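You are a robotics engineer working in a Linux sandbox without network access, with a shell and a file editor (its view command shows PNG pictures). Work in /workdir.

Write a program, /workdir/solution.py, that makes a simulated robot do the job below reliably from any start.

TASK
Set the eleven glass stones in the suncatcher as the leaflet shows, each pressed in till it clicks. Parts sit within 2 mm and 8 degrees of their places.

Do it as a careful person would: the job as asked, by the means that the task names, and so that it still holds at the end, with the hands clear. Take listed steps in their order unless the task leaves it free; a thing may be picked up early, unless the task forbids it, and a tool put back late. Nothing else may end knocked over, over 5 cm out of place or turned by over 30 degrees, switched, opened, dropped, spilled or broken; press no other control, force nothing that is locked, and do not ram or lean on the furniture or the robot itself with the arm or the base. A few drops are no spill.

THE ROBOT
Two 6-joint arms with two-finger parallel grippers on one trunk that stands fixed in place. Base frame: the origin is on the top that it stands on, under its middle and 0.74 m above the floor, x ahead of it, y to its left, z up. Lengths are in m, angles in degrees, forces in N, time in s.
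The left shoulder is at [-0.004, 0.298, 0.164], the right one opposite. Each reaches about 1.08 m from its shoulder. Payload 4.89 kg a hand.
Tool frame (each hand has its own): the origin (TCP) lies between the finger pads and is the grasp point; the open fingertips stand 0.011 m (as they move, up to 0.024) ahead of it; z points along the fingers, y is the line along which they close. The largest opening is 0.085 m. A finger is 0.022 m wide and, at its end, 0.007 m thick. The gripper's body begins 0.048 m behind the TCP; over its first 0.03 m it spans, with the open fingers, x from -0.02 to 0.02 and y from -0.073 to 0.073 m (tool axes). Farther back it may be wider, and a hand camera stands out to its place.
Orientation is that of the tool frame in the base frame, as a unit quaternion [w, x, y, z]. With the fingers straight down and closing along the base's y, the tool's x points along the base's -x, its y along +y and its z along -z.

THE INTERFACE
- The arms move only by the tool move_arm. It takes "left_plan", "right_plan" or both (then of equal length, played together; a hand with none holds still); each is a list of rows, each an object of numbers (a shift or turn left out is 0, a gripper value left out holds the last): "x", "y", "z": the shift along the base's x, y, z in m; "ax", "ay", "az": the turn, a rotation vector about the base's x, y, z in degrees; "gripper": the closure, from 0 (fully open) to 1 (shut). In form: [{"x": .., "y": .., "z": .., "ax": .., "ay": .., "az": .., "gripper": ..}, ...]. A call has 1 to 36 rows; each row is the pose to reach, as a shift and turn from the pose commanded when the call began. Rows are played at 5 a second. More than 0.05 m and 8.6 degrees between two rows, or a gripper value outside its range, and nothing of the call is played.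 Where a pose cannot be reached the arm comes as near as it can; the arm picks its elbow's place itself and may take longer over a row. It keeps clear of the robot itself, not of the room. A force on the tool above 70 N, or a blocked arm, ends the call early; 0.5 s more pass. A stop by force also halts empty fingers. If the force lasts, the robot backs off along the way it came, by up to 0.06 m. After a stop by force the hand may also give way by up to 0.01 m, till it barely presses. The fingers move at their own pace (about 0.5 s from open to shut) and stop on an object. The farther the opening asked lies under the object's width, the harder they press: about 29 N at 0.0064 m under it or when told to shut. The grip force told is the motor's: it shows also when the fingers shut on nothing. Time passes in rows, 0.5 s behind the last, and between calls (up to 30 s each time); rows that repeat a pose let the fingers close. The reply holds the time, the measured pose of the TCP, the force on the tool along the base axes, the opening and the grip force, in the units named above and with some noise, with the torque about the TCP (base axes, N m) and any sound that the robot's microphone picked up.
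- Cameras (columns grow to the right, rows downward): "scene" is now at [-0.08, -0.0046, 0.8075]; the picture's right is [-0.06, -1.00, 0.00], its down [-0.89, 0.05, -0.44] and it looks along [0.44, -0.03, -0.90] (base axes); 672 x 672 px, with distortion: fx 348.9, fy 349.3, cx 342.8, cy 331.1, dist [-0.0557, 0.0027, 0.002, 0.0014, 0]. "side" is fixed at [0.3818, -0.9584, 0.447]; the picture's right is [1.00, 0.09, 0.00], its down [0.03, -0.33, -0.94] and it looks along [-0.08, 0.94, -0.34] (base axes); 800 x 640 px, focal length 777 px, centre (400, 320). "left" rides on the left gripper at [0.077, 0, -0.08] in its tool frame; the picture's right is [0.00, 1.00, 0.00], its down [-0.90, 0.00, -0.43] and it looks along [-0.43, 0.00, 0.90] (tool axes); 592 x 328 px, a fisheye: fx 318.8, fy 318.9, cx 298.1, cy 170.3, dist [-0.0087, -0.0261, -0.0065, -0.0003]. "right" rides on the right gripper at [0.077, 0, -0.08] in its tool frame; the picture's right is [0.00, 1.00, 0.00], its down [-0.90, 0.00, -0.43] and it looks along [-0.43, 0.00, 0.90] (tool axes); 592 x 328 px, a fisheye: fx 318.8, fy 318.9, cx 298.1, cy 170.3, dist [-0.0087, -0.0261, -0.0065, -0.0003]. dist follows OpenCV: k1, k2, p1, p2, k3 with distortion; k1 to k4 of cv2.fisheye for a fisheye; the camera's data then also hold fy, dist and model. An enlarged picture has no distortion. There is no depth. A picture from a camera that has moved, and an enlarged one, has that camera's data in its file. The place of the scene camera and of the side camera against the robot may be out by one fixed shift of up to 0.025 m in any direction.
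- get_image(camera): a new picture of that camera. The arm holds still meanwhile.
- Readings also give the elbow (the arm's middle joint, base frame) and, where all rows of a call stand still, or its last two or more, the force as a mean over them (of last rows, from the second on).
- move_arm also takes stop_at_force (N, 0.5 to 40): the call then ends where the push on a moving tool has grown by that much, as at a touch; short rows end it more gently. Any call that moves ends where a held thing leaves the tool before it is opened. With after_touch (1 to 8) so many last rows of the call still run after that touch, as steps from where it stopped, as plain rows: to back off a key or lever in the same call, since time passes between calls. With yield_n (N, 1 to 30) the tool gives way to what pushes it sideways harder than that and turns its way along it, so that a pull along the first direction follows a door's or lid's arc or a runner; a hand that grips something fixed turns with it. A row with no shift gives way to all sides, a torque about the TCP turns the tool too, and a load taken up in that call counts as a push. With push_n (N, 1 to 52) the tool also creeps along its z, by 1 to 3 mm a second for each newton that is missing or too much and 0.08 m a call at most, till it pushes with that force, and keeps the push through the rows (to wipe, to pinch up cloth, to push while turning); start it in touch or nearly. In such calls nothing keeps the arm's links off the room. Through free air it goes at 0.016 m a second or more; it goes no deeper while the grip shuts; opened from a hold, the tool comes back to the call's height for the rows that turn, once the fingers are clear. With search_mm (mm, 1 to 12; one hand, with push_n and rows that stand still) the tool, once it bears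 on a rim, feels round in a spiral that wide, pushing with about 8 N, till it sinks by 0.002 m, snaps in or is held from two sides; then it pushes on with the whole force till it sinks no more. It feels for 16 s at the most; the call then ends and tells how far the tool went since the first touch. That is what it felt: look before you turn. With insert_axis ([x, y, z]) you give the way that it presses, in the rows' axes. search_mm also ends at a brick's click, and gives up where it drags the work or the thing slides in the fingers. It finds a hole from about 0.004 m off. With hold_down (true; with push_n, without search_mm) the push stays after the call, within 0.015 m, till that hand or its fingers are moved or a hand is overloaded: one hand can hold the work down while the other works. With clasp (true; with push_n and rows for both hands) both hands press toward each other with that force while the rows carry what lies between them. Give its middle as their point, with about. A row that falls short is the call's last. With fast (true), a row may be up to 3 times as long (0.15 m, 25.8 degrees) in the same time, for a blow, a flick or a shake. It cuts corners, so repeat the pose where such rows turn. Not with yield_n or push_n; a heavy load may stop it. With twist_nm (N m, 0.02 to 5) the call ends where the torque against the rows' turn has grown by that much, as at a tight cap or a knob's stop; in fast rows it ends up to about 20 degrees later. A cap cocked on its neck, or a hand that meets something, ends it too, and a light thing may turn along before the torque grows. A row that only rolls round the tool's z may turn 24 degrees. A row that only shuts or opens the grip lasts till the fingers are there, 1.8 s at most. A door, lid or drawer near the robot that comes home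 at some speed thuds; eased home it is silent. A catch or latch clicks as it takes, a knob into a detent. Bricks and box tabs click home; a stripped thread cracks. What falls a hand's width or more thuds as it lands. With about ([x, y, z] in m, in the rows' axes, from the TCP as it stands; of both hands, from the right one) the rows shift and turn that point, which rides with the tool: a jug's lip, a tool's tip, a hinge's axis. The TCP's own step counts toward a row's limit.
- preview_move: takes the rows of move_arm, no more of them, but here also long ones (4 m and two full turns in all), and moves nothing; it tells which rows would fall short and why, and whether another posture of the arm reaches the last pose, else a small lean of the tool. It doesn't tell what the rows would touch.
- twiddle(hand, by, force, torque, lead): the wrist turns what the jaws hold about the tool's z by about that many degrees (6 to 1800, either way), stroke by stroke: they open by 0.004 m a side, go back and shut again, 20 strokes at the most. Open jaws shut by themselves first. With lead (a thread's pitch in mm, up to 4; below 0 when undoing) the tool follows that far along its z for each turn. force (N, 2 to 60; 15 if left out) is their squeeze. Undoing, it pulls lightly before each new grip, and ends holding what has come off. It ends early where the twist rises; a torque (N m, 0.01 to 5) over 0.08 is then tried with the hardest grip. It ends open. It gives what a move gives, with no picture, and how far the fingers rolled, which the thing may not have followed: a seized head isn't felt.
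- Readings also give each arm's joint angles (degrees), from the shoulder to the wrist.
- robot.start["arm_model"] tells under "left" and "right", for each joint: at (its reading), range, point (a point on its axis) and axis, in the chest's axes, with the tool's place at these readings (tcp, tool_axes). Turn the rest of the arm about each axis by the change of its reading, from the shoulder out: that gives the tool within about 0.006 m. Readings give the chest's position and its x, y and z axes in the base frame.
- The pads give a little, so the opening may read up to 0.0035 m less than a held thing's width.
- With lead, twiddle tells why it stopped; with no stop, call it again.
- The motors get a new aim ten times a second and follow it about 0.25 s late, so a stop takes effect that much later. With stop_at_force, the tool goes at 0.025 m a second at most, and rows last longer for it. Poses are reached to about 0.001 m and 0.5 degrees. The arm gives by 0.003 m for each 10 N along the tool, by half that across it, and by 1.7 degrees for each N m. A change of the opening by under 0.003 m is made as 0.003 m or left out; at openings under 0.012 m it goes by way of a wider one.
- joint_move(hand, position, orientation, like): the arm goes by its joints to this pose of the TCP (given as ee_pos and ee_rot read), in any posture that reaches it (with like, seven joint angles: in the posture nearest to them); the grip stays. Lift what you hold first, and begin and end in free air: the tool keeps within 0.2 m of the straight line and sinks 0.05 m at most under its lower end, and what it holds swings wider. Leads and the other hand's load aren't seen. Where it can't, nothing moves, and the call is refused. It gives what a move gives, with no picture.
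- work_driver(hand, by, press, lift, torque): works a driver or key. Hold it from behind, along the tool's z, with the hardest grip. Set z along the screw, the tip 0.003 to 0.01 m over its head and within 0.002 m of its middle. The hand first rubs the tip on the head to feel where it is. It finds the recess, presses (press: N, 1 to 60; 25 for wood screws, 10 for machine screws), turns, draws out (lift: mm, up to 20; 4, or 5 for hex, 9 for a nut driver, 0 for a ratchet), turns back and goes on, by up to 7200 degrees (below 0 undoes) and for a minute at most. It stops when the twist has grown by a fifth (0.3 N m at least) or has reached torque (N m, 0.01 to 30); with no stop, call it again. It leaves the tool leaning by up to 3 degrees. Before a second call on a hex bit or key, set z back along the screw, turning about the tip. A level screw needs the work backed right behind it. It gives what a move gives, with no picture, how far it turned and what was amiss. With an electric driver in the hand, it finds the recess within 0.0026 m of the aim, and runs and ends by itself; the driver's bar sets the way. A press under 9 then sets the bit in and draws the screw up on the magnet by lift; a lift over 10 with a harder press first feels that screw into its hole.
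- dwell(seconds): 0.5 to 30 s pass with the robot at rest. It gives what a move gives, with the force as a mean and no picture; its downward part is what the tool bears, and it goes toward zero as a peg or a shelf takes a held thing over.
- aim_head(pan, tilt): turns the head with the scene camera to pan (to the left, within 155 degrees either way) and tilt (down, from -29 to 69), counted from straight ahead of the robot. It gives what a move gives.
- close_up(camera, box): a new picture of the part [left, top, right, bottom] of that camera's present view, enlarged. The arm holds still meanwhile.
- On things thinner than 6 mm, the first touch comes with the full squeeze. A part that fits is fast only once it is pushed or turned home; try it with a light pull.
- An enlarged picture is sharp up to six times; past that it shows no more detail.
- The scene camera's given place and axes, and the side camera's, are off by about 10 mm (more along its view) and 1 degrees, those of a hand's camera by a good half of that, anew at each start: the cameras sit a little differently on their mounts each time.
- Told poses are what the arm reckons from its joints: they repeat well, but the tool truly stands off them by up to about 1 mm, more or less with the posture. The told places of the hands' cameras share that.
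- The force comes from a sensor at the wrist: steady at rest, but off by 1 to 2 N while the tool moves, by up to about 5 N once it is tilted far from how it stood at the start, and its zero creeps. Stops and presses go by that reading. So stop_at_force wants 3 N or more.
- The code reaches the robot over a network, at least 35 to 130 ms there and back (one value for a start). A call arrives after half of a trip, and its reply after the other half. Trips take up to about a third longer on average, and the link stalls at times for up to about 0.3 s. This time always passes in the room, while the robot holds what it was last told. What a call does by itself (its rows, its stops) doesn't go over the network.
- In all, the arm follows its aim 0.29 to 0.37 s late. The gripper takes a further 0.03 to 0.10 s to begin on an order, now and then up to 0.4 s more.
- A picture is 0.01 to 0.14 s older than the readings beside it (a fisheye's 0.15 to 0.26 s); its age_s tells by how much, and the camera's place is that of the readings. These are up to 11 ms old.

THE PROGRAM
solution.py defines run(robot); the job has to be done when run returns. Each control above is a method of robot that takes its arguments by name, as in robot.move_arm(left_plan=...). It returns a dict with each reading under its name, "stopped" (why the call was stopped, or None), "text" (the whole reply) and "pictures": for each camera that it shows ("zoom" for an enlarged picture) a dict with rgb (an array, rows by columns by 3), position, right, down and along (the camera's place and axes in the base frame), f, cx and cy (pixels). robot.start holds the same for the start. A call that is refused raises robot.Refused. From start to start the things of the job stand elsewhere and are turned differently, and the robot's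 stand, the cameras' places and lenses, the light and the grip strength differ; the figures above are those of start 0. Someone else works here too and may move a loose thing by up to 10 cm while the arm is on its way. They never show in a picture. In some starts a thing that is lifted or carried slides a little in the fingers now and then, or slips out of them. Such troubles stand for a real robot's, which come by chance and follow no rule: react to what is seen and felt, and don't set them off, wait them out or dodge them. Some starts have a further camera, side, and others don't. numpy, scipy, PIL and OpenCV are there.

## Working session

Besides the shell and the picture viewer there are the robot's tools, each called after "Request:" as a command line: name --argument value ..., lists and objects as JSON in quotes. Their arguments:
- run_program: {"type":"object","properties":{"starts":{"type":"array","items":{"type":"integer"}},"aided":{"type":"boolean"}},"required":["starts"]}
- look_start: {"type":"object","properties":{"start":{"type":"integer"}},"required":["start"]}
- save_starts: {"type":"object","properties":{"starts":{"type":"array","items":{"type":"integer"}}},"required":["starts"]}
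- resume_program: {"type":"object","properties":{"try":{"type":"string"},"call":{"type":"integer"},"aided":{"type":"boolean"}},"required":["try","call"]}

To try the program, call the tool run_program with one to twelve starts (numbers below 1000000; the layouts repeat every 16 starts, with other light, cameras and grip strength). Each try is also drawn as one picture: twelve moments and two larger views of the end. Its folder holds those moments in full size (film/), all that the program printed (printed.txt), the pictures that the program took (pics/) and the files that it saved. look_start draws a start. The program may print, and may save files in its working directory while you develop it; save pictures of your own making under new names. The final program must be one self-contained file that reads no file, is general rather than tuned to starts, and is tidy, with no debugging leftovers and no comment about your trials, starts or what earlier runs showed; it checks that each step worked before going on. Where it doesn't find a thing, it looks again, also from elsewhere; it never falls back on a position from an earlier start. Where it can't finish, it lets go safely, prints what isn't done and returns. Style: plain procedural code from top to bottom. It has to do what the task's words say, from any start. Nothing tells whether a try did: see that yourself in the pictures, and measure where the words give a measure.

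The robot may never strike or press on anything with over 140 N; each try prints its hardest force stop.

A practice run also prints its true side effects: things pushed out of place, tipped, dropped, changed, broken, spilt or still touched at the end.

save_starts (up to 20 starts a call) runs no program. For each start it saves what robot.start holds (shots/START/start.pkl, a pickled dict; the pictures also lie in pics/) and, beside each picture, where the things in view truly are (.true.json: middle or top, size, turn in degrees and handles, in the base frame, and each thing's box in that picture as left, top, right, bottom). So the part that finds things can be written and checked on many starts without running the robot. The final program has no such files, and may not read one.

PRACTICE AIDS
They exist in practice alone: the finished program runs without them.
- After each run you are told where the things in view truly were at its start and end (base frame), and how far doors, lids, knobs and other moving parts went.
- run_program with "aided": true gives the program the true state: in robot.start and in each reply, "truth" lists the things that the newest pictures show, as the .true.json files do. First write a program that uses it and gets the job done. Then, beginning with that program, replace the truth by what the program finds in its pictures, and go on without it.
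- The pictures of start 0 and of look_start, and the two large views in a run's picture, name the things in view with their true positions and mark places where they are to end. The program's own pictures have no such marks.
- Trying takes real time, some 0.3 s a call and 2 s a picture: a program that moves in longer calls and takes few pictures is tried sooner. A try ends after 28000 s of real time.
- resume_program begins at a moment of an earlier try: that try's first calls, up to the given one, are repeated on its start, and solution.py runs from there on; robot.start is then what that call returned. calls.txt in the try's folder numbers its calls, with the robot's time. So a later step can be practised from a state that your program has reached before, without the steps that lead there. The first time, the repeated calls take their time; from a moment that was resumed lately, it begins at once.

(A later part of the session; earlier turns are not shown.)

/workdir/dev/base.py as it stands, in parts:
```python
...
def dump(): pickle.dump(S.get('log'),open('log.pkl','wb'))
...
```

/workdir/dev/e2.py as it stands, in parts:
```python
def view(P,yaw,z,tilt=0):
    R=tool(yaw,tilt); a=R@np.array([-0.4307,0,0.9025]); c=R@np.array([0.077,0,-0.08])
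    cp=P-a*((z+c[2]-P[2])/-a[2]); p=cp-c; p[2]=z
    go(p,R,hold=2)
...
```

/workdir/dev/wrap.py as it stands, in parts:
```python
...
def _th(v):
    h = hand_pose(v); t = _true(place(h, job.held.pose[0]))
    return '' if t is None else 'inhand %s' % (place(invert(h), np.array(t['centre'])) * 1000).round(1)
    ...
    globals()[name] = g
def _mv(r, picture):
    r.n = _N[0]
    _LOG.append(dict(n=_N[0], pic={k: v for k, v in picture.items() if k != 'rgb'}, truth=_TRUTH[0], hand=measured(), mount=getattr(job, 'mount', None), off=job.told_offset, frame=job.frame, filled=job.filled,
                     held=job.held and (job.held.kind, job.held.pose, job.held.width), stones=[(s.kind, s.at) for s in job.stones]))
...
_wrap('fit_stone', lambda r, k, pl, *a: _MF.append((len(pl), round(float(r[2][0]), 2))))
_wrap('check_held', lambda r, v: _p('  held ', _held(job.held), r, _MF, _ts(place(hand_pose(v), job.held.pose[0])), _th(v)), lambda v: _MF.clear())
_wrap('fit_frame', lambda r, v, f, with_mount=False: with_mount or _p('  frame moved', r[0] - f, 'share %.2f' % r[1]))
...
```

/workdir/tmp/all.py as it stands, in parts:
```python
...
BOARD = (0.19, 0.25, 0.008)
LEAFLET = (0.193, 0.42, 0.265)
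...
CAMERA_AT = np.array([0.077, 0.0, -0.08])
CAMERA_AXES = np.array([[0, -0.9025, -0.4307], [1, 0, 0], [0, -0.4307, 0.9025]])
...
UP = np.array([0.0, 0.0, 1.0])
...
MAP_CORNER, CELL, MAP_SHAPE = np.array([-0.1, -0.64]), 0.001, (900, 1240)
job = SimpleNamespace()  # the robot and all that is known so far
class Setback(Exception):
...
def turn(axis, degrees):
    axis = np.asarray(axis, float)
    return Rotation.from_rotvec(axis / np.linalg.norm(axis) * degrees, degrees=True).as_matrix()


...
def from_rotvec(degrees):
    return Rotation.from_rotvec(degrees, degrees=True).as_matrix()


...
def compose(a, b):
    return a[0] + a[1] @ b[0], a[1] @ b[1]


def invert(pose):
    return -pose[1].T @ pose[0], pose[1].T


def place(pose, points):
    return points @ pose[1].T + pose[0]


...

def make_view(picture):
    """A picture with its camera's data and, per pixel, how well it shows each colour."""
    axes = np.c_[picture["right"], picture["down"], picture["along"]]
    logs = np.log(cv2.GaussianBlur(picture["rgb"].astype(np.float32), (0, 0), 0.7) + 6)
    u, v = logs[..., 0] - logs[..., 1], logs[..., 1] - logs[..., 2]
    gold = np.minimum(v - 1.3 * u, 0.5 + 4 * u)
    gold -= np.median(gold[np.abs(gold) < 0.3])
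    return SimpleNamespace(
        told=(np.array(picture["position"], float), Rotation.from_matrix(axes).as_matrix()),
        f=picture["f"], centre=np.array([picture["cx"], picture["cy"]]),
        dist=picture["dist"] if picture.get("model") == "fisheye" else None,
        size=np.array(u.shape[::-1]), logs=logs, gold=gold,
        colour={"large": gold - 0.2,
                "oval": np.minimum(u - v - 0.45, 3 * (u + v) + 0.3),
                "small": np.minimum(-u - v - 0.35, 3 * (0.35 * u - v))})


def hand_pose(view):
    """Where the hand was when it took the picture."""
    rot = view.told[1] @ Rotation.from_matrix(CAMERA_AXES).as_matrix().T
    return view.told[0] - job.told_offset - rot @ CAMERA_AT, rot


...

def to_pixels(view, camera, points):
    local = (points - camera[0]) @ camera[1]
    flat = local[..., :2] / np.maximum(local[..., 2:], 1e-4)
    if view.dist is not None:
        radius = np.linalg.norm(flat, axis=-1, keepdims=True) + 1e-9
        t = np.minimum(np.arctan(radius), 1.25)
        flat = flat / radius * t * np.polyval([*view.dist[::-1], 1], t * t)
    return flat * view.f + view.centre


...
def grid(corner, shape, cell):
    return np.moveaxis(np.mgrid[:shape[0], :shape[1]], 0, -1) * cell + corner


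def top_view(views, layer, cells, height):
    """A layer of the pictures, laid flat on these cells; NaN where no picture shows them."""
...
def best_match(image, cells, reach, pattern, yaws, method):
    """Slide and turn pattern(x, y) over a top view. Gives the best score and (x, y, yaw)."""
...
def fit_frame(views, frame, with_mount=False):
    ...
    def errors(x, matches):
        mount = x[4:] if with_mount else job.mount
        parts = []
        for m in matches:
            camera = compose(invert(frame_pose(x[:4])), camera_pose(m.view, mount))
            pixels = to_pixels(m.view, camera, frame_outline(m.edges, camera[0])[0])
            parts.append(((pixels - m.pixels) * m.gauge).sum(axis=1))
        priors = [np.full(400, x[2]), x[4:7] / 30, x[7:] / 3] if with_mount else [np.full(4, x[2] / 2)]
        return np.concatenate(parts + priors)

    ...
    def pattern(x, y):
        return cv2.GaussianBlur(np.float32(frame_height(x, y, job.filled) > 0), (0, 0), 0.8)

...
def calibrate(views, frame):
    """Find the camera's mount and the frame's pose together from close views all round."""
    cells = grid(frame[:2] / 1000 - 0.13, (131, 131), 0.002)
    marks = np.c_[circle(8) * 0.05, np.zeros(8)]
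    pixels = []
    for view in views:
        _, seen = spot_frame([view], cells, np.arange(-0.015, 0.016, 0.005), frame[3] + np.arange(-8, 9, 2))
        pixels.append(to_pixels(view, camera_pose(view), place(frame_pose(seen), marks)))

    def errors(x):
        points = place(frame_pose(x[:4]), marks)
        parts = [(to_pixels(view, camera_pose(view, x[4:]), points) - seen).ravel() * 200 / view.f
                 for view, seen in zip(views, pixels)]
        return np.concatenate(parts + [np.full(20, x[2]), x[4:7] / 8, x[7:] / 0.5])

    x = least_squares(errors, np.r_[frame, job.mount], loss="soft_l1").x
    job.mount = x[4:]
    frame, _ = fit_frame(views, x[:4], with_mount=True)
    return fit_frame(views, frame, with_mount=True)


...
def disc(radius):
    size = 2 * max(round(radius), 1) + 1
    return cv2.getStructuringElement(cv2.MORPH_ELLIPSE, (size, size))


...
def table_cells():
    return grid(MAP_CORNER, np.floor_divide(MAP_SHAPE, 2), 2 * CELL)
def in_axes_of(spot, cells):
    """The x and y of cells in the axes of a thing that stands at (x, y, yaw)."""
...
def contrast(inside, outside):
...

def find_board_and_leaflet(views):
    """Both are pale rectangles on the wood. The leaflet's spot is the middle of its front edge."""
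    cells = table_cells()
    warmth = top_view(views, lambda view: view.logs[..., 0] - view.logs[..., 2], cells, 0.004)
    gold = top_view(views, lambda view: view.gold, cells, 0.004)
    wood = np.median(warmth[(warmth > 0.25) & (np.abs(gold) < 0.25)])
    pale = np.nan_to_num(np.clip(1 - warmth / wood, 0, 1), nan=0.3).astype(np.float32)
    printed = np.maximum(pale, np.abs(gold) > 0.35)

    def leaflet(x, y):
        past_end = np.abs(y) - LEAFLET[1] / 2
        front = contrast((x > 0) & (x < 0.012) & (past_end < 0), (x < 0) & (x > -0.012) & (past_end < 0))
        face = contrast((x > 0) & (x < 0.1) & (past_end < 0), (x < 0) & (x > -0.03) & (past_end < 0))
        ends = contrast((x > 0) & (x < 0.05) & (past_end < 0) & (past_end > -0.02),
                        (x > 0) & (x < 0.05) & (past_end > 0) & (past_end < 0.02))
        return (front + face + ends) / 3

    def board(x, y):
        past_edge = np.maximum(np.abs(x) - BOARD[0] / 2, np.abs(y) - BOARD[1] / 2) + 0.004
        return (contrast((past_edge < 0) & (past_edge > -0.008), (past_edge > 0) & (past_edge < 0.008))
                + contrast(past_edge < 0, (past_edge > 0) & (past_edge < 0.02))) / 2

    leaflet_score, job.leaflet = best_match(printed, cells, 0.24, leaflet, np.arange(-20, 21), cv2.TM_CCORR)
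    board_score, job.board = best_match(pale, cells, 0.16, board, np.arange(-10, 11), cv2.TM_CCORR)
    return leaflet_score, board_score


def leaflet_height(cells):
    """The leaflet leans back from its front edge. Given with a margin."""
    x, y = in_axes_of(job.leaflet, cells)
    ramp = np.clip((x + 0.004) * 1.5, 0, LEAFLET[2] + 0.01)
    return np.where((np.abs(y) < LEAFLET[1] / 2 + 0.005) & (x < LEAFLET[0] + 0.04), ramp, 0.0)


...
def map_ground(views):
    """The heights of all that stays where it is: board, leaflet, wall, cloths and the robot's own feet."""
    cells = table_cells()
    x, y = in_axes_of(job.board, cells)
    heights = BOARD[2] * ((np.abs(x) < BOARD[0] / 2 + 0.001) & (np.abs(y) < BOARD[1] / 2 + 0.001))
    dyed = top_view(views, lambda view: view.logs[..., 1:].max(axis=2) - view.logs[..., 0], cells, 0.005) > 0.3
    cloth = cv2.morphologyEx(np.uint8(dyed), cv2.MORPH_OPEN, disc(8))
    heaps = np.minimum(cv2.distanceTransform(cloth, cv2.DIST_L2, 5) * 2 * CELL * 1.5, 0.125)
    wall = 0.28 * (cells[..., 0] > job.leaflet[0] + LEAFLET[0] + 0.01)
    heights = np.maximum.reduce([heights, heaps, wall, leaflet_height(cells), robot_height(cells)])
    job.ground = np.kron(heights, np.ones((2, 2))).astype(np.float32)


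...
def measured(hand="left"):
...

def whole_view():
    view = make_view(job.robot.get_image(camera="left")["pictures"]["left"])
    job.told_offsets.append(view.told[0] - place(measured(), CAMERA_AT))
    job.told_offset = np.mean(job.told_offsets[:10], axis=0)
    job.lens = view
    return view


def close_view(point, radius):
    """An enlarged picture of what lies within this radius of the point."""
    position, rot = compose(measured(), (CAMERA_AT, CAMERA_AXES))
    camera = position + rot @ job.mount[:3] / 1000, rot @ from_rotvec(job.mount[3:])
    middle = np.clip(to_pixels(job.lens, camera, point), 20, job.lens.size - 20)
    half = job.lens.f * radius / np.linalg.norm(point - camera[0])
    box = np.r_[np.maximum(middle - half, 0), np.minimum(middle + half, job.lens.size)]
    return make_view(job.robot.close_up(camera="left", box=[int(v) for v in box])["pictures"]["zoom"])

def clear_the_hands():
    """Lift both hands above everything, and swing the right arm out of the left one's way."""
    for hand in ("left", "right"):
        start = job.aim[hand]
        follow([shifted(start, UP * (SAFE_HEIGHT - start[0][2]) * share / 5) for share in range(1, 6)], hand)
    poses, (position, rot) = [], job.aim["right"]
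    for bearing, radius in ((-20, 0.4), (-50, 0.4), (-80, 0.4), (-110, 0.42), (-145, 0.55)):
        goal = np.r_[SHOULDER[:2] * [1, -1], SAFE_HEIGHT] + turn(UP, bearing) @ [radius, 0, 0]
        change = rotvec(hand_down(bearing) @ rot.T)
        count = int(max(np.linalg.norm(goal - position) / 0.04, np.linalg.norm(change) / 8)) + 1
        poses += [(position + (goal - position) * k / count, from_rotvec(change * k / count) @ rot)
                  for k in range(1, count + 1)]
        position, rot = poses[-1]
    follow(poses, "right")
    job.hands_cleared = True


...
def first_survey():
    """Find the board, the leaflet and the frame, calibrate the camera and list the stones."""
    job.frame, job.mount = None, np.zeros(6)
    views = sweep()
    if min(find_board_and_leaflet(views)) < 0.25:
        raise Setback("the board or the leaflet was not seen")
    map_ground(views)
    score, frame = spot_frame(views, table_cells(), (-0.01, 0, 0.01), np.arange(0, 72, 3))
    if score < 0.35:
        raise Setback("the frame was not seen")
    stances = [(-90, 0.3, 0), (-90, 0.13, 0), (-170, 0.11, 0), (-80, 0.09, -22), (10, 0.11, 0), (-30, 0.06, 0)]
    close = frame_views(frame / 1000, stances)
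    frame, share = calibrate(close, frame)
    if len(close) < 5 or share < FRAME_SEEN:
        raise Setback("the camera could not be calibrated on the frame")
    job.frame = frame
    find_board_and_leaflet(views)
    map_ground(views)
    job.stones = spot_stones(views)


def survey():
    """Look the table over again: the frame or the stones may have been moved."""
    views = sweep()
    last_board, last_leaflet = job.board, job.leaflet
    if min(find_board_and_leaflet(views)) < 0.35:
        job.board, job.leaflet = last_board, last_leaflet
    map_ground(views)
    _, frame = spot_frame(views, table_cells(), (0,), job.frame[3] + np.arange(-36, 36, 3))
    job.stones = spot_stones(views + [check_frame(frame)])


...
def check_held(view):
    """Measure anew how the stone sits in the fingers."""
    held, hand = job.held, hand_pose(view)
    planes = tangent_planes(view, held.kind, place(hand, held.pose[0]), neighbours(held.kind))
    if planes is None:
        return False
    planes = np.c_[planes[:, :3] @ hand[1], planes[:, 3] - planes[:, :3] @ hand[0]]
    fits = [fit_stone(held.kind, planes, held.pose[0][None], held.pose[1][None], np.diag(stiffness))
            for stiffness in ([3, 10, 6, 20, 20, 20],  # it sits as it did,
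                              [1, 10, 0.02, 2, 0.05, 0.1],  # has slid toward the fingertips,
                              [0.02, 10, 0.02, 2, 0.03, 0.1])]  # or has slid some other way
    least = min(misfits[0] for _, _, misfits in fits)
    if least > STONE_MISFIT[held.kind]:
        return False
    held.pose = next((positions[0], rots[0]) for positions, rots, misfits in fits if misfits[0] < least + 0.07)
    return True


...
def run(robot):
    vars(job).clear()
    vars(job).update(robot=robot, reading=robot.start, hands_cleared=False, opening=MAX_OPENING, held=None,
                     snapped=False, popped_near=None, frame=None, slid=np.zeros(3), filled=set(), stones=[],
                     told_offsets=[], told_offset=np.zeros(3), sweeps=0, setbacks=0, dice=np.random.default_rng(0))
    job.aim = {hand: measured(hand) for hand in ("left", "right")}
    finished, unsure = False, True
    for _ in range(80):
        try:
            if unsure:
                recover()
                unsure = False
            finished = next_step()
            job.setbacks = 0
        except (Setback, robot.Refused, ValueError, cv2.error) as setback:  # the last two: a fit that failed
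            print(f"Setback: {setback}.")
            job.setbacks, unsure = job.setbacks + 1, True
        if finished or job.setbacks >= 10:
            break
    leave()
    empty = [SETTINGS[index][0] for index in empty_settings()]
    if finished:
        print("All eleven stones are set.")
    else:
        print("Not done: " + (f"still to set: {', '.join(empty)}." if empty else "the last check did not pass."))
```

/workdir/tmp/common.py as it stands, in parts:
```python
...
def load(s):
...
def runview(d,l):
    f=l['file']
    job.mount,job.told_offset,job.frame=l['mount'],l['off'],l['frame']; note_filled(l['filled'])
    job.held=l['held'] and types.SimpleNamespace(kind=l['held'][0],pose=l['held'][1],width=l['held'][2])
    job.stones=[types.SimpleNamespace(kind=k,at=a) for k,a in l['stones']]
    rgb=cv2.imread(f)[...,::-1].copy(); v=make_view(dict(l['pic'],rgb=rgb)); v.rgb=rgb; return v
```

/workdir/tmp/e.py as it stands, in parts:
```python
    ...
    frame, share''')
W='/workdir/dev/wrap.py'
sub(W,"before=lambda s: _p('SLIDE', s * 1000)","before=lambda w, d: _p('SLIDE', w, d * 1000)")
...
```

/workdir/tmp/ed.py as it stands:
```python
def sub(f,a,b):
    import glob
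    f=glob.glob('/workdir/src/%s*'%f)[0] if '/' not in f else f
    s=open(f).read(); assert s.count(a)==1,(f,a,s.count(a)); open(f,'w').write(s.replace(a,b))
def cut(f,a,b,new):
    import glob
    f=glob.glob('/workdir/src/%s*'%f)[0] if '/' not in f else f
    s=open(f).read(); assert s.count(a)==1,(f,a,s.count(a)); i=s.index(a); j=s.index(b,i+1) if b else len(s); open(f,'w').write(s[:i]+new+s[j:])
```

```bash
cd /workdir/tmp && cp -r ../src src_v1 && cat > e1.py <<'E'
from ed import *
sub('30','''def make_view(picture):
    """A picture with its camera's data and, per pixel, how well it shows each colour."""
    axes = np.c_[picture["right"], picture["down"], picture["along"]]
    logs''','''def make_view(picture, hand):
    """A picture with the hand's pose, the lens's data and, per pixel, how well it shows each colour."""
    logs''')
sub('30','''        told=(np.array(picture["position"], float), Rotation.from_matrix(axes).as_matrix()),
        f=picture["f"],''','''        hand=hand, f=picture["f"],''')
cut('30','def hand_pose(view):','def to_pixels','''def told_camera(picture, hand):
    """The camera's pose in the tool frame, as the robot tells it."""
    axes = np.c_[picture["right"], picture["down"], picture["along"]]
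    return compose(invert(hand), (np.array(picture["position"], float), Rotation.from_matrix(axes).as_matrix()))


def camera_on(hand, mount):
    """The camera's pose; the mount is the error of the told one: a shift in mm and a turn in degrees."""
    return compose(compose(hand, job.told_camera), (mount[:3] / 1000, from_rotvec(mount[3:])))


def camera_pose(view):
    return camera_on(view.hand, job.mount)


''')
sub('40','camera_pose(m.view, mount)','camera_on(m.view.hand, mount)')
sub('40','camera_pose(view, x[4:])','camera_on(view.hand, x[4:])')
sub('40','np.arange(-0.015, 0.016, 0.005)','np.arange(-0.02, 0.021, 0.005)')
cut('60','def whole_view():','def clear_the_hands','''def whole_view():
    job.lens = make_view(job.robot.get_image(camera="left")["pictures"]["left"], measured())
    return job.lens


def close_view(point, radius):
    """An enlarged picture of what lies within this radius of the point."""
    camera = camera_on(measured(), job.mount)
    middle = np.clip(to_pixels(job.lens, camera, point), 20, job.lens.size - 20)
    half = job.lens.f * radius / np.linalg.norm(point - camera[0])
    box = np.r_[np.maximum(middle - half, 0), np.minimum(middle + half, job.lens.size)]
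    return make_view(job.robot.close_up(camera="left", box=[int(v) for v in box])["pictures"]["zoom"], measured())


''')
sub('70','held, hand = job.held, hand_pose(view)','held, hand = job.held, view.hand')
sub('90','''                     told_offsets=[], told_offset=np.zeros(3), sweeps=0,''','''                     sweeps=0,''')
sub('90','''    job.aim = {hand: measured(hand) for hand in ("left", "right")}
''','''    job.aim = {hand: measured(hand) for hand in ("left", "right")}
    job.told_camera = told_camera(robot.start["pictures"]["left"], measured())
''')
w='/workdir/dev/wrap.py'
sub(w,"h = hand_pose(v);","h = v.hand;")
sub(w,"place(hand_pose(v), job","place(v.hand, job")
sub(w,"def _mv(r, picture):","def _mv(r, picture, hand):")
sub(w,"off=job.told_offset,","cam=job.told_camera,")
c='/workdir/tmp/common.py'
sub(c,"job.mount,job.told_offset,job.frame=l['mount'],l['off'],l['frame']","job.mount,job.told_camera,job.frame=l['mount'],l.get('cam',(CAMERA_AT,Rotation.from_matrix(CAMERA_AXES).as_matrix())),l['frame']")
sub(c,"make_view(dict(l['pic'],rgb=rgb))","make_view(dict(l['pic'],rgb=rgb),l['hand'])")
E
python3 e1.py; grep -n "told_offset\|hand_pose" ../src/* ../dev/*
cat > sweeps.py <<'E'
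from common import *
import json,re,os
CAM=(CAMERA_AT,Rotation.from_matrix(CAMERA_AXES).as_matrix())
def sweeps(d):
    """groups of five whole pictures"""
    fs=sorted([f for f in glob.glob(d+'/pics/*_left.png') if not f.split('/')[-1].startswith('000')],key=lambda f:int(f.split('/')[-1].split('_')[0]))
    return [fs[i:i+5] for i in range(0,len(fs)-4,5)]
def load_views(fs):
    job.mount=np.zeros(6); job.told_camera=CAM; vs=[]
    for f in fs:
        p=json.load(open(f[:-4]+'.json')); rgb=cv2.imread(f)[...,::-1].copy()
        cam=(np.array(p['position']),Rotation.from_matrix(np.c_[p['right'],p['down'],p['along']]).as_matrix())
        v=make_view(dict(p,rgb=rgb),compose(cam,invert(CAM))); v.rgb=rgb; vs.append(v)
    return vs
def truth(start):
    t=json.load(open(glob.glob(f'/workdir/shots/{start%16}/**/000_scene.true.json',recursive=True)[0]))
    return t
RUNS=sorted(d for d in glob.glob('/workdir/runs/0*') if int(d.split('/')[-1][:3]) in (9,10,14,16,18) or int(d.split('/')[-1][:3])>19)
if __name__=='__main__':
    print(truth(15))
E
python3 sweeps.py | cut -c1-1500
```

```text
{'time_s': 0.0, 'things': [{'name': 'suncatcher frame', 'centre': [0.376, 0.164, 0.003], 'size': [0.162, 0.178, 0.008], 'yaw': -154.0, 'tilt': 0, 'foot_top_z': [-0.001, 0.007], 'box': [289, 283, 351, 334]}, {'name': 'large round stone', 'centre': [0.357, -0.099, 0.016], 'size': [0.03, 0.03, 0.016], 'yaw': -173.0, 'tilt': 0, 'foot_top_z': [0.008, 0.024], 'box': [411, 320, 422, 331]}, {'name': 'oval stone', 'centre': [0.256, -0.14, 0.008], 'size': [0.036, 0.022, 0.016], 'yaw': -169.0, 'tilt': 0, 'foot_top_z': [0.0, 0.016], 'box': [424, 357, 434, 371]}, {'name': 'oval stone', 'centre': [0.256, -0.059, 0.008], 'size': [0.036, 0.022, 0.016], 'yaw': -106.0, 'tilt': 0, 'foot_top_z': [0.0, 0.016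], 'box': [391, 354, 404, 365]}, {'name': 'oval stone', 'centre': [0.342, -0.169, 0.016], 'size': [0.036, 0.022, 0.016], 'yaw': -24.0, 'tilt': 0, 'foot_top_z': [0.008, 0.024], 'box': [437, 328, 448, 341]}, {'name': 'oval stone', 'centre': [0.432, -0.1, 0.016], 'size': [0.036, 0.022, 0.016], 'yaw': -107.0, 'tilt': 0, 'foot_top_z': [0.008, 0.024], 'box': [413, 297, 425, 306]}, {'name': 'oval stone', 'centre': [0.285, -0.236, 0.016], 'size': [0.036, 0.022, 0.016], 'yaw': 70.0, 'tilt': 0, 'foot_top_z': [0.008, 0.024], 'box': [461, 353, 476, 364]}, {'name': 'small round stone', 'centre': [0.477, -0.156, 0.008], 'size': [0.017, 0.017, 0.016], 'yaw': -77.0, 'tilt': 0, 'foot_top_z': [0.0, 0.016], 'box': [435, 289, 443, 296]}, {'name': 'small round stone', 'centre': [0.414, -0.16, 0.016], 'size': [0.01
```

```bash
cd /workdir/tmp && cat > t33.py <<'E'
from sweeps import *
out=[]
for d in RUNS:
    s=int(d.split('start')[1]); T={t['name']:t for t in truth(s)['things']}
    for k,fs in enumerate(sweeps(d)[:3]):
        vs=load_views(fs); cells=table_cells()
        logs=np.dstack([top_view(vs,lambda v:v.logs[...,c],cells,0.004) for c in range(3)])
        gold=top_view(vs,lambda v:v.gold,cells,0.004)
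        lf=T['leaflet']; b=[t for n,t in T.items() if 'board' in n]
        sc=find_board_and_leaflet(vs)
        w=logs[...,0]-logs[...,2]
        x,y=in_axes_of(job.board,cells)
        L=np.array([lf['centre'][0]-0.099,lf['centre'][1],lf['yaw']+90]); lx,ly=in_axes_of(L,cells)
        print(d.split('/')[-1],k,np.round(sc,2),'leaf err',((job.leaflet-L)*[1000,1000,1]).round(),'board',job.board.round(3),'median %.2f board %.2f leaflet %.2f before leaflet %.2f'%(np.nanmedian(w[(cells[...,0]>0)&(cells[...,0]<0.45)]),np.nanmedian(w[(abs(x)<.08)&(abs(y)<.11)]),np.nanmedian(w[(lx>0)&(lx<.05)&(abs(ly)<.2)]),np.nanmedian(w[(lx<0)&(lx>-.03)&(abs(ly)<.2)])),flush=True)
        out.append((d,k,fs,L,job.board))
pickle.dump(out,open('sweeps.pkl','wb'))
E
time python3 t33.py
```

```text
009_start0 0 [0.67 0.55] leaf err [ 7. -3.  0.] board [ 0.328 -0.2    0.   ] median 0.49 board 0.13 leaflet 0.16 before leaflet 0.54
009_start0 1 [0.68 0.58] leaf err [ 5. -3.  0.] board [ 0.326 -0.198  0.   ] median 0.50 board 0.13 leaflet 0.16 before leaflet 0.56
009_start0 2 [0.62 0.58] leaf err [-7. 15.  0.] board [ 0.314 -0.182  0.   ] median 0.50 board 0.13 leaflet 0.16 before leaflet 0.53
009_start11 0 [0.83 0.82] leaf err [ 4. -2. -1.] board [ 0.272 -0.188  0.   ] median 0.34 board -0.09 leaflet 0.02 before leaflet 0.40
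009_start2 0 [0.57 0.71] leaf err [ 7. 10.  0.] board [ 0.272 -0.132  0.   ] median 0.25 board -0.10 leaflet -0.02 before leaflet 0.19
009_start3 0 [0.58 0.76] leaf err [1. 5. 0.] board [ 0.214 -0.136  0.   ] median 0.36 board -0.05 leaflet 0.17 before leaflet 0.45
009_start3 1 [0.55 0.81] leaf err [1. 3. 0.] board [ 0.216 -0.136  0.   ] median 0.35 board -0.05 leaflet 0.16 before leaflet 0.39
009_start3 2 [0.55 0.77] leaf err [ 5. -1.  0.] board [ 0.218 -0.144  0.   ] median 0.36 board -0.04 leaflet 0.18 before leaflet 0.45
010_start14 0 [0.68 0.68] leaf err [0. 4. 0.] board [ 0.216 -0.19   0.   ] median 0.42 board 0.03 leaflet 0.13 before leaflet 0.47
010_start14 1 [0.65 0.69] leaf err [0. 2. 0.] board [ 0.216 -0.19   0.   ] median 0.43 board 0.03 leaflet 0.13 before leaflet 0.50
010_start14 2 [0.66 0.68] leaf err [4. 4. 0.] board [ 0.22 -0.19  0.  ] median 0.42 board 0.02 leaflet 0.13 before leaflet 0.46
010_start3 0 [0.58 0.76] leaf err [1. 5. 0.] board [ 0.214 -0.136  0.   ] median 0.36 board -0.05 leaflet 0.17 before leaflet 0.45
010_start3 1 [0.55 0.8 ] leaf err [1. 3. 0.] board [ 0.216 -0.136  0.   ] median 0.35 board -0.05 leaflet 0.16 before leaflet 0.40
010_start3 2 [0.55 0.76] leaf err [ 5. -3.  0.] board [ 0.218 -0.144  0.   ] median 0.36 board -0.04 leaflet 0.18 before leaflet 0.45
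010_start4 0 [0.54 0.75] leaf err [ 4. -4.  0.] board [ 0.218 -0.14   0.   ] median 0.36 board -0.00 leaflet 0.22 before leaflet 0.47
010_start4 1 [0.53 0.72] leaf err [ 4. -2.  0.] board [ 0.218 -0.138  0.   ] median 0.37 board 0.01 leaflet 0.21 before leaflet 0.44
010_start4 2 [0.52 0.79] leaf err [ 6. -4.  0.] board [ 0.218 -0.14   0.   ] median 0.37 board -0.00 leaflet 0.24 before leaflet 0.47
010_start7 0 [0.53 0.82] leaf err [ 2. -5.  0.] board [ 0.218 -0.188  0.   ] median 0.30 board -0.09 leaflet 0.15 before leaflet 0.33
010_start7 1 [0.52 0.81] leaf err [ 2. -5.  0.] board [ 0.218 -0.188  0.   ] median 0.29 board -0.09 leaflet 0.15 before leaflet 0.32
010_start7 2 [0.5 0.8] leaf err [ 4. -9.  0.] board [ 0.222 -0.192  0.   ] median 0.31 board -0.09 leaflet 0.15 before leaflet 0.35
014_start14 0 [0.68 0.68] leaf err [0. 4. 0.] board [ 0.216 -0.19   0.   ] median 0.42 board 0.03 leaflet 0.13 before leaflet 0.47
014_start17 0 [0.88 0.68] leaf err [-2. -8.  0.] board [ 0.216 -0.196  0.   ] median 0.23 board -0.21 leaflet 0.01 before leaflet 0.35
014_start19 0 [0.86 0.71] leaf err [9. 3. 1.] board [ 0.226 -0.14   0.   ] median 0.32 board -0.09 leaflet 0.05 before leaflet 0.44
014_start20 0 [0.77 0.77] leaf err [10. -2.  0.] board [ 0.226 -0.138  0.   ] median 0.39 board 0.01 leaflet 0.08 before leaflet 0.43
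014_start20 1 [0.77 0.78] leaf err [10. -0.  0.] board [ 0.226 -0.138  0.   ] median 0.40 board 0.01 leaflet 0.09 before leaflet 0.46
014_start21 0 [0.75 0.66] leaf err [3. 2. 0.] board [ 0.248 -0.248  4.   ] median 0.48 board 0.11 leaflet 0.08 before leaflet 0.46
014_start21 1 [0.75 0.67] leaf err [5. 6. 0.] board [ 0.25  -0.248  4.   ] median 0.49 board 0.09 leaflet 0.07 before leaflet 0.47
014_start22 0 [0.7  0.76] leaf err [ -6. -12.   0.] board [ 0.21 -0.2   0.  ] median 0.44 board -0.08 leaflet 0.13 before leaflet 0.46
014_start24 0 [0.59 0.62] leaf err [ 4. -3.  0.] board [ 0.372 -0.19   0.   ] median 0.30 board -0.06 leaflet 0.07 before leaflet 0.25
014_start24 1 [0.63 0.67] leaf err [ 4. -3.  0.] board [ 0.372 -0.192  0.   ] median 0.29 board -0.06 leaflet 0.07 before leaflet 0.28
014_start25 0 [0.72 0.72] leaf err [-2. -2.  0.] board [ 0.266 -0.192  0.   ] median 0.35 board -0.08 leaflet 0.10 before leaflet 0.44
014_start26 0 [0.8  0.76] leaf err [4. 1. 0.] board [ 0.32  -0.188  0.   ] median 0.32 board -0.06 leaflet 0.06 before leaflet 0.43
014_start28 0 [0.6  0.75] leaf err [2. 4. 0.] board [ 0.216 -0.192  0.   ] median 0.25 board -0.08 leaflet 0.07 before leaflet 0.25
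014_start28 1 [0.62 0.76] leaf err [2. 6. 0.] board [ 0.216 -0.192  0.   ] median 0.25 board -0.08 leaflet 0.07 before leaflet 0.25
014_start29 0 [0.77 0.77] leaf err [-2.  3.  0.] board [ 0.262 -0.138  0.   ] median 0.30 board -0.05 leaflet 0.06 before leaflet 0.39
014_start29 1 [0.78 0.83] leaf err [0. 1. 0.] board [ 0.264 -0.138  0.   ] median 0.30 board -0.05 leaflet 0.05 before leaflet 0.39
014_start29 2 [0.69 0.79] leaf err [ 6. -5.  0.] board [ 0.27  -0.144  0.   ] median 0.31 board -0.05 leaflet 0.06 before leaflet 0.38
014_start31 0 [0.75 0.72] leaf err [-9.  1.  0.] board [ 0.36  -0.138  0.   ] median 0.28 board -0.05 leaflet 0.07 before leaflet 0.43
014_start31 1 [0.73 0.65] leaf err [-11.   1.   0.] board [ 0.36  -0.138  0.   ] median 0.28 board -0.03 leaflet 0.07 before leaflet 0.33
016_start32 0 [0.75 0.7 ] leaf err [-9.  7.  0.] board [ 0.31  -0.184  0.   ] median 0.26 board -0.10 leaflet 0.08 before leaflet 0.35
016_start32 1 [0.75 0.64] leaf err [-11.   7.   0.] board [ 0.308 -0.186  0.   ] median 0.25 board -0.13 leaflet 0.07 before leaflet 0.34
016_start32 2 [0.7  0.77] leaf err [13. -3.  0.] board [ 0.33  -0.196  0.   ] median 0.26 board -0.10 leaflet 0.09 before leaflet 0.42
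016_start33 0 [0.57 0.71] leaf err [-6. -0.  0.] board [ 0.21 -0.19  0.  ] median 0.24 board -0.09 leaflet -0.00 before leaflet 0.18
016_start33 1 [0.5  0.66] leaf err [-6. -0.  0.] board [ 0.21 -0.19  0.  ] median 0.23 board -0.08 leaflet -0.01 before leaflet 0.16
016_start33 2 [0.52 0.73] leaf err [8. 4. 0.] board [ 0.226 -0.194  0.   ] median 0.25 board -0.10 leaflet 0.02 before leaflet 0.22
016_start34 0 [0.81 0.77] leaf err [-3.  6.  0.] board [ 0.264 -0.136  0.   ] median 0.38 board -0.01 leaflet 0.01 before leaflet 0.38
016_start34 1 [0.85 0.8 ] leaf err [-3.  8.  0.] board [ 0.266 -0.136  0.   ] median 0.38 board -0.02 leaflet 0.00 before leaflet 0.38
016_start34 2 [0.72 0.8 ] leaf err [ 3. -6.  1.] board [ 0.272 -0.144  0.   ] median 0.38 board -0.01 leaflet 0.02 before leaflet 0.39
016_start37 0 [0.55 0.69] leaf err [ 7. -2.  0.] board [ 0.25  -0.252  4.   ] median 0.32 board -0.03 leaflet 0.12 before leaflet 0.30
016_start37 1 [0.52 0.57] leaf err [7. 4. 0.] board [ 0.25  -0.254  4.   ] median 0.30 board 0.00 leaflet 0.11 before leaflet 0.27
016_start37 2 [0.52 0.72] leaf err [ 5. -2.  0.] board [ 0.248 -0.25   4.   ] median 0.32 board -0.01 leaflet 0.12 before leaflet 0.32
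016_start38 0 [0.53 0.72] leaf err [0. 6. 0.] board [ 0.22  -0.184  0.   ] median 0.24 board -0.13 leaflet -0.04 before leaflet 0.20
016_start39 0 [0.8  0.83] leaf err [-10. -13.   0.] board [ 0.204 -0.194  0.   ] median 0.36 board -0.10 leaflet 0.06 before leaflet 0.39
016_start39 1 [0.79 0.85] leaf err [ -8. -11.   0.] board [ 0.206 -0.196  0.   ] median 0.37 board -0.11 leaflet 0.07 before leaflet 0.39
016_start39 2 [0.71 0.84] leaf err [14. -7.  0.] board [ 0.228 -0.19   0.   ] median 0.36 board -0.10 leaflet 0.09 before leaflet 0.42
016_start43 0 [0.87 0.75] leaf err [-4. -6.  0.] board [ 0.266 -0.192  0.   ] median 0.32 board -0.07 leaflet 0.00 before leaflet 0.37
016_start43 1 [0.88 0.75] leaf err [-4. -6. -1.] board [ 0.266 -0.19   0.   ] median 0.32 board -0.08 leaflet -0.01 before leaflet 0.36
016_start43 2 [0.83 0.77] leaf err [2. 0. 0.] board [ 0.272 -0.188  0.   ] median 0.32 board -0.07 leaflet 0.00 before leaflet 0.39
016_start44 0 [0.5  0.56] leaf err [ 2.  0. -1.] board [ 0.216 -0.192  0.   ] median 0.57 board 0.14 leaflet 0.29 before leaflet 0.65
016_start44 1 [0.51 0.57] leaf err [2. 2. 0.] board [ 0.218 -0.194  0.   ] median 0.59 board 0.14 leaflet 0.29 before leaflet 0.66
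016_start44 2 [0.47 0.59] leaf err [ 2.  6. -1.] board [ 0.216 -0.188  0.   ] median 0.57 board 0.14 leaflet 0.29 before leaflet 0.65
018_start100 0 [0.53 0.75] leaf err [-2. -6.  0.] board [ 0.214 -0.14   0.   ] median 0.23 board -0.06 leaflet -0.02 before leaflet 0.19
018_start101 0 [0.76 0.67] leaf err [ 3. -8.  0.] board [ 0.254 -0.256  4.   ] median 0.30 board -0.13 leaflet 0.08 before leaflet 0.40
018_start102 0 [0.66 0.75] leaf err [-4. -0.  0.] board [ 0.212 -0.188  0.   ] median 0.40 board 0.02 leaflet 0.14 before leaflet 0.48
018_start103 0 [0.83 0.73] leaf err [ 0. -7.  0.] board [ 0.218 -0.186  0.   ] median 0.38 board 0.02 leaflet 0.03 before leaflet 0.42
018_start104 0 [0.51 0.49] leaf err [ 0. -3.  0.] board [ 0.372 -0.19   0.   ] median 0.23 board -0.05 leaflet 0.10 before leaflet 0.27
018_start105 0 [0.76 0.65] leaf err [-8. -4.  0.] board [ 0.262 -0.19  -1.   ] median 0.33 board -0.11 leaflet 0.08 before leaflet 0.39
018_start106 0 [0.6  0.77] leaf err [-6.  3.  0.] board [ 0.312 -0.188  0.   ] median 0.27 board -0.13 leaflet -0.00 before leaflet 0.19
018_start107 0 [0.77 0.85] leaf err [10. -2.  0.] board [ 0.274 -0.186  0.   ] median 0.41 board -0.07 leaflet 0.09 before leaflet 0.46
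018_start108 0 [0.64 0.71] leaf err [ 2. -2.  0.] board [ 0.216 -0.194  0.   ] median 0.30 board -0.00 leaflet 0.05 before leaflet 0.29
018_start109 0 [0.9  0.65] leaf err [ 6. -3.  0.] board [ 0.282 -0.142  0.   ] median 0.22 board -0.12 leaflet -0.01 before leaflet 0.32
018_start109 1 [0.87 0.62] leaf err [ 2. -3.  0.] board [ 0.28  -0.142  0.   ] median 0.23 board -0.14 leaflet -0.02 before leaflet 0.32
018_start109 2 [0.84 0.68] leaf err [-10.   1.   0.] board [ 0.266 -0.134  0.   ] median 0.23 board -0.14 leaflet -0.00 before leaflet 0.31
018_start110 0 [0.81 0.75] leaf err [ 0. -6.  0.] board [ 0.216 -0.2    0.   ] median 0.30 board -0.12 leaflet 0.06 before leaflet 0.43
018_start110 1 [0.8  0.76] leaf err [ 0. -8.  0.] board [ 0.216 -0.2    0.   ] median 0.30 board -0.13 leaflet 0.04 before leaflet 0.39
018_start110 2 [0.72 0.8 ] leaf err [ 2. 12.  0.] board [ 0.218 -0.178  0.   ] median 0.30 board -0.12 leaflet 0.08 before leaflet 0.44
018_start111 0 [0.45 0.65] leaf err [-221. -359.    7.] board [ 0.37 -0.14  0.  ] median 0.28 board -0.07 leaflet 0.04 before leaflet 0.17
018_start111 1 [0.43 0.6 ] leaf err [-245. -355.   -1.] board [ 0.372 -0.14   0.   ] median 0.27 board -0.06 leaflet 0.05 before leaflet 0.17
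018_start111 2 [0.44 0.68] leaf err [-247. -359.   -1.] board [ 0.37  -0.142  0.   ] median 0.28 board -0.07 leaflet 0.05 before leaflet 0.18
real	1m19.100s
user	1m14.639s
sys	0m4.361s
```

```bash
cd /workdir/tmp && cat > e2.py <<'E'
from ed import *
cut('50','def find_board_and_leaflet(views):','def leaflet_height','''def cloth_cells(views):
    """The cells that show a large, strongly dyed thing."""
    dyed = top_view(views, lambda view: view.logs[..., 1:].max(axis=2) - view.logs[..., 0], table_cells(), 0.005)
    return cv2.morphologyEx(np.uint8(dyed > 0.45), cv2.MORPH_OPEN, disc(8))


def past_board(x, y):
    """How far points in the board's axes lie outside it."""
    return np.maximum(np.abs(x) - BOARD[0] / 2, np.abs(y) - BOARD[1] / 2)


def find_board_and_leaflet(views):
    """Both are pale rectangles on the wood. The leaflet's spot is the middle of its front edge.

    Gives how clearly the less clear one of the two stands out.
    """
    cells = table_cells()
    warmth = top_view(views, lambda view: view.logs[..., 0] - view.logs[..., 2], cells, 0.004)
    gold = top_view(views, lambda view: view.gold, cells, 0.004)
    wood = np.nanmedian(warmth[(cells[..., 0] > 0) & (cells[..., 0] < 0.45)])
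    pale = np.nan_to_num(np.clip((wood - warmth) / 0.3, -0.3, 1), nan=0.3)
    pale[cv2.dilate(cloth_cells(views), disc(4)) > 0] = 0

    def board(x, y):
        past_edge = past_board(x, y) + 0.004
        return (contrast((past_edge < 0) & (past_edge > -0.008), (past_edge > 0) & (past_edge < 0.008))
                + contrast(past_edge < 0, (past_edge > 0) & (past_edge < 0.02))) / 2

    def leaflet(x, y):
        past_end = np.abs(y) - LEAFLET[1] / 2
        front = contrast((x > 0) & (x < 0.012) & (past_end < 0), (x < 0) & (x > -0.012) & (past_end < 0))
        face = contrast((x > 0) & (x < 0.1) & (past_end < 0), (x < 0) & (x > -0.03) & (past_end < 0))
        ends = contrast((x > 0) & (x < 0.05) & (past_end < 0) & (past_end > -0.02),
                        (x > 0) & (x < 0.05) & (past_end > 0) & (past_end < 0.02))
        return (front + face + ends) / 3

    board_score, job.board = best_match(pale, cells, 0.16, board, np.arange(-10, 11), cv2.TM_CCORR)
    pale[(np.abs(gold) > 0.35) & (pale != 0)] = 1  # the leaflet's drawings
    pale[past_board(*in_axes_of(job.board, cells)) < 0.01] = 0
    leaflet_score, job.leaflet = best_match(pale, cells, 0.24, leaflet, np.arange(-20, 21), cv2.TM_CCORR)
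    return min(leaflet_score, board_score)


''')
cut('50','    x, y = in_axes_of(job.board, cells)\n','    wall =','''    heights = BOARD[2] * (past_board(*in_axes_of(job.board, cells)) < 0.001)
    heaps = np.minimum(cv2.distanceTransform(cloth_cells(views), cv2.DIST_L2, 5) * 2 * CELL * 1.5, 0.125)
''')
sub('70','if min(find_board_and_leaflet(views)) < 0.25:','if find_board_and_leaflet(views) < 0.2:')
sub('70','if min(find_board_and_leaflet(views)) < 0.35:','if find_board_and_leaflet(views) < 0.25:')
E
python3 e2.py
cat > t34.py <<'E'
from sweeps import *
import sys
S=pickle.load(open('sweeps.pkl','rb'))
bm=M.best_match; rec=[]
def spy(image,cells,reach,pattern,yaws,method):
    sc,spot=bm(image,cells,reach,pattern,yaws,method)
    half=round(reach/0.002); patch=grid(-half*0.002,(2*half+1,2*half+1),0.002); second=-1
    c=cells[half:-half,half:-half]
    for yaw in yaws[::2]:
        local=patch@turn(UP,yaw)[:2,:2]
        s=cv2.matchTemplate(image,pattern(local[...,0],local[...,1]).astype(np.float32),method)
        far=(abs(c[...,0]-spot[0])>0.1)|((abs(c[...,1]-spot[1])>0.2))
        second=max(second,s[far].max())
    rec.append((sc,second)); return sc,spot
M.best_match=spy
for d,k,fs,L,B in S:
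    if k==2 and '111' not in d: continue
    vs=load_views(fs); rec.clear(); find_board_and_leaflet(vs)
    dyed = top_view(vs, lambda view: view.logs[..., 1:].max(axis=2) - view.logs[..., 0], table_cells(), 0.005)
    old=cv2.morphologyEx(np.uint8(dyed>0.3), cv2.MORPH_OPEN, disc(8)).sum()
    print(d.split('/')[-1],k,np.round(rec,2).ravel(),'leaf err',((job.leaflet-L)*[1000,1000,1]).round(),'board',((job.board-B)*[1000,1000,1]).round(),'cloth',old,cloth_cells(vs).sum(),flush=True)
E
time python3 t34.py; python3 - <<'E'
import glob,json
for s in range(16):
    n=set()
    for f in glob.glob(f'/workdir/shots/{s}/**/*.true.json',recursive=True): n|={t['name'] for t in json.load(open(f))['things']}
    print(s,[x for x in n if 'stone' not in x and 'frame' not in x])
E
```

```text
009_start0 0 [0.96 0.54 1.1  0.37] leaf err [ 7. -3.  0.] board [-2.  0.  0.] cloth 2849 2111
009_start0 1 [1.02 0.5  1.11 0.39] leaf err [ 5. -3.  0.] board [0. 0. 0.] cloth 1684 136
009_start11 0 [1.01 0.52 1.04 0.44] leaf err [ 4. -2. -1.] board [0. 0. 0.] cloth 4975 3436
009_start2 0 [0.86 0.38 0.64 0.23] leaf err [ 7. 10.  0.] board [0. 0. 0.] cloth 6853 5783
009_start3 0 [0.92 0.47 0.87 0.33] leaf err [1. 5. 0.] board [0. 0. 0.] cloth 5754 5504
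009_start3 1 [0.98 0.37 0.75 0.3 ] leaf err [1. 3. 0.] board [0. 0. 0.] cloth 3385 3161
010_start14 0 [0.89 0.52 1.06 0.45] leaf err [0. 4. 0.] board [0. 0. 0.] cloth 3181 2802
010_start14 1 [0.91 0.56 1.07 0.37] leaf err [-2.  2.  0.] board [0. 0. 0.] cloth 674 414
010_start3 0 [0.91 0.47 0.87 0.34] leaf err [1. 5. 0.] board [0. 0. 0.] cloth 5677 5437
010_start3 1 [0.96 0.37 0.76 0.3 ] leaf err [1. 3. 0.] board [0. 0. 0.] cloth 3285 3103
010_start4 0 [0.9  0.5  0.86 0.41] leaf err [ 2. -4.  0.] board [0. 0. 0.] cloth 6761 5522
010_start4 1 [0.87 0.43 0.78 0.4 ] leaf err [ 4. -0. -1.] board [0. 0. 0.] cloth 4411 3337
010_start7 0 [0.96 0.34 0.63 0.3 ] leaf err [ 2. -5.  0.] board [0. 0. 0.] cloth 4234 2893
010_start7 1 [0.94 0.32 0.58 0.29] leaf err [ 2. -3.  0.] board [0. 0. 0.] cloth 1644 935
014_start14 0 [0.9  0.52 1.06 0.45] leaf err [0. 4. 0.] board [0. 0. 0.] cloth 3177 2798
014_start17 0 [0.91 0.5  1.01 0.38] leaf err [-2. -8.  0.] board [0. 0. 0.] cloth 5158 3746
014_start19 0 [0.88 0.57 1.14 0.41] leaf err [9. 3. 1.] board [0. 0. 0.] cloth 6770 5295
014_start20 0 [0.93 0.53 1.06 0.39] leaf err [10. -2.  0.] board [0. 0. 0.] cloth 5814 5102
014_start20 1 [0.96 0.53 1.09 0.41] leaf err [10. -0.  0.] board [0. 0. 0.] cloth 3577 2923
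014_start21 0 [0.99 0.51 0.89 0.37] leaf err [3. 6. 0.] board [0. 0. 0.] cloth 2042 247
014_start21 1 [0.99 0.45 0.87 0.36] leaf err [3. 8. 0.] board [-2.  0.  0.] cloth 0 0
014_start22 0 [0.94 0.54 1.08 0.4 ] leaf err [ -8. -12.   0.] board [0. 0. 0.] cloth 3097 2771
014_start24 0 [0.68 0.33 0.7  0.25] leaf err [ 4. -3.  0.] board [0. 0. 0.] cloth 3516 3140
014_start24 1 [0.76 0.31 0.74 0.3 ] leaf err [ 4. -1.  0.] board [0. 0. 0.] cloth 854 413
014_start25 0 [0.87 0.52 1.05 0.4 ] leaf err [-2. -2.  0.] board [0. 0. 0.] cloth 3364 3058
014_start26 0 [0.92 0.52 1.09 0.37] leaf err [4. 1. 0.] board [0. 0. 0.] cloth 3276 3047
014_start28 0 [0.87 0.37 0.62 0.25] leaf err [2. 4. 0.] board [-2.  0.  0.] cloth 4308 3203
014_start28 1 [0.9  0.34 0.64 0.29] leaf err [2. 6. 0.] board [0. 0. 0.] cloth 1746 580
014_start29 0 [0.89 0.47 1.02 0.36] leaf err [-2.  3.  0.] board [0. 0. 0.] cloth 6473 5419
014_start29 1 [0.96 0.49 1.02 0.37] leaf err [0. 1. 0.] board [0. 0. 0.] cloth 3313 3222
014_start31 0 [0.93 0.4  0.92 0.37] leaf err [-9.  1.  0.] board [0. 0. 0.] cloth 6725 5294
014_start31 1 [0.87 0.38 0.89 0.31] leaf err [-11.   1.   0.] board [0. 0. 0.] cloth 4630 3290
016_start32 0 [0.86 0.47 0.89 0.28] leaf err [-9.  7.  0.] board [0. 0. 0.] cloth 4733 3034
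016_start32 1 [0.82 0.41 0.86 0.26] leaf err [-11.   7.   0.] board [0. 0. 0.] cloth 1957 879
016_start33 0 [0.89 0.35 0.69 0.32] leaf err [-6. -2.  0.] board [0. 0. 0.] cloth 4446 3256
016_start33 1 [0.84 0.37 0.64 0.33] leaf err [-6. -0.  0.] board [0. 0. 0.] cloth 1193 765
016_start34 0 [0.96 0.46 0.88 0.35] leaf err [-3.  6.  0.] board [0. 0. 0.] cloth 6915 5136
016_start34 1 [0.98 0.5  0.95 0.34] leaf err [-3. 10.  0.] board [-2.  0.  0.] cloth 4546 3112
016_start37 0 [0.77 0.4  0.67 0.31] leaf err [ 5. -2.  0.] board [0. 0. 0.] cloth 1061 400
016_start37 1 [0.65 0.32 0.65 0.32] leaf err [7. 4. 0.] board [0. 0. 0.] cloth 552 0
016_start38 0 [0.94 0.41 0.73 0.43] leaf err [0. 6. 0.] board [0. 0. 0.] cloth 4442 3407
016_start39 0 [0.96 0.5  1.06 0.38] leaf err [-10. -13.   0.] board [0. 0. 0.] cloth 4069 2966
016_start39 1 [0.97 0.54 1.05 0.41] leaf err [-10. -11.   0.] board [0. 0. 0.] cloth 1330 367
016_start43 0 [0.93 0.52 1.04 0.4 ] leaf err [-4. -4. -1.] board [0. 0. 0.] cloth 4277 2748
016_start43 1 [0.92 0.52 1.03 0.35] leaf err [-4. -6. -1.] board [0. 0. 0.] cloth 2823 1234
016_start44 0 [0.87 0.58 1.11 0.38] leaf err [ 2.  0. -1.] board [0. 0. 0.] cloth 3002 2491
016_start44 1 [0.83 0.54 1.11 0.37] leaf err [2. 2. 0.] board [0. 0. 0.] cloth 386 0
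018_start100 0 [0.91 0.35 0.65 0.31] leaf err [-2. -6.  0.] board [-2.  0.  0.] cloth 6646 5514
018_start101 0 [0.79 0.52 1.   0.36] leaf err [ 3. -8.  0.] board [0. 0. 0.] cloth 1624 367
018_start102 0 [0.98 0.52 1.08 0.42] leaf err [-6. -0.  0.] board [0. 0. 0.] cloth 3201 2789
018_start103 0 [1.   0.53 1.   0.35] leaf err [-2. -5.  0.] board [-2.  0. -1.] cloth 4679 2876
018_start104 0 [0.63 0.3  0.57 0.18] leaf err [ 0. -3.  0.] board [-2.  0.  0.] cloth 4352 3116
018_start105 0 [0.8  0.55 1.01 0.36] leaf err [-8. -4.  0.] board [0. 0. 0.] cloth 4511 3144
018_start106 0 [0.87 0.37 0.63 0.23] leaf err [-6.  3.  0.] board [0. 0. 0.] cloth 4398 3207
018_start107 0 [1.   0.54 1.03 0.4 ] leaf err [10.  0. -1.] board [0. 0. 0.] cloth 3423 3217
018_start108 0 [0.78 0.42 0.7  0.29] leaf err [ 2. -2.  0.] board [0. 0. 0.] cloth 3123 2862
018_start109 0 [0.8  0.55 1.05 0.38] leaf err [ 6. -3.  0.] board [0. 0. 0.] cloth 6874 5277
018_start109 1 [0.76 0.52 1.01 0.35] leaf err [ 2. -3.  0.] board [0. 2. 0.] cloth 4656 3004
018_start110 0 [0.93 0.5  1.06 0.37] leaf err [ 0. -6.  0.] board [2. 0. 0.] cloth 4150 2706
018_start110 1 [0.94 0.54 1.01 0.4 ] leaf err [ 0. -8.  0.] board [0. 0. 0.] cloth 2353 1392
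018_start111 0 [0.73 0.2  0.37 0.33] leaf err [ 5. -3.  0.] board [0. 0. 0.] cloth 6913 5430
018_start111 1 [0.69 0.18 0.38 0.3 ] leaf err [ 5. -5.  0.] board [0. 0. 0.] cloth 4317 3102
018_start111 2 [0.76 0.24 0.39 0.31] leaf err [ 5. -5.  0.] board [0. 0. 0.] cloth 6268 4441
0 ['leaflet', 'teal t-shirt', 'window handle']
1 ['leaflet', 'teal t-shirt', 'window handle']
2 ['leaflet', 'teal t-shirt', 'white bead board']
3 ['leaflet', 'teal t-shirt', 'window handle']
4 ['leaflet', 'teal t-shirt', 'window handle']
5 ['leaflet', 'teal t-shirt', 'window handle', 'white bead board']
6 ['leaflet', 'teal t-shirt', 'window handle']
7 ['leaflet', 'teal t-shirt', 'window handle']
8 ['leaflet', 'teal t-shirt', 'window handle', 'white bead board']
9 ['leaflet', 'teal t-shirt', 'window handle']
10 ['leaflet', 'teal t-shirt', 'window handle', 'white bead board']
11 ['leaflet', 'teal t-shirt', 'window handle']
12 ['leaflet', 'teal t-shirt']
13 ['leaflet', 'teal t-shirt', 'window handle', 'white bead board']
14 ['leaflet', 'teal t-shirt', 'window handle']
15 ['leaflet', 'teal t-shirt', 'window handle', 'white bead board']
real	1m16.228s
user	1m13.243s
sys	0m3.151s
```

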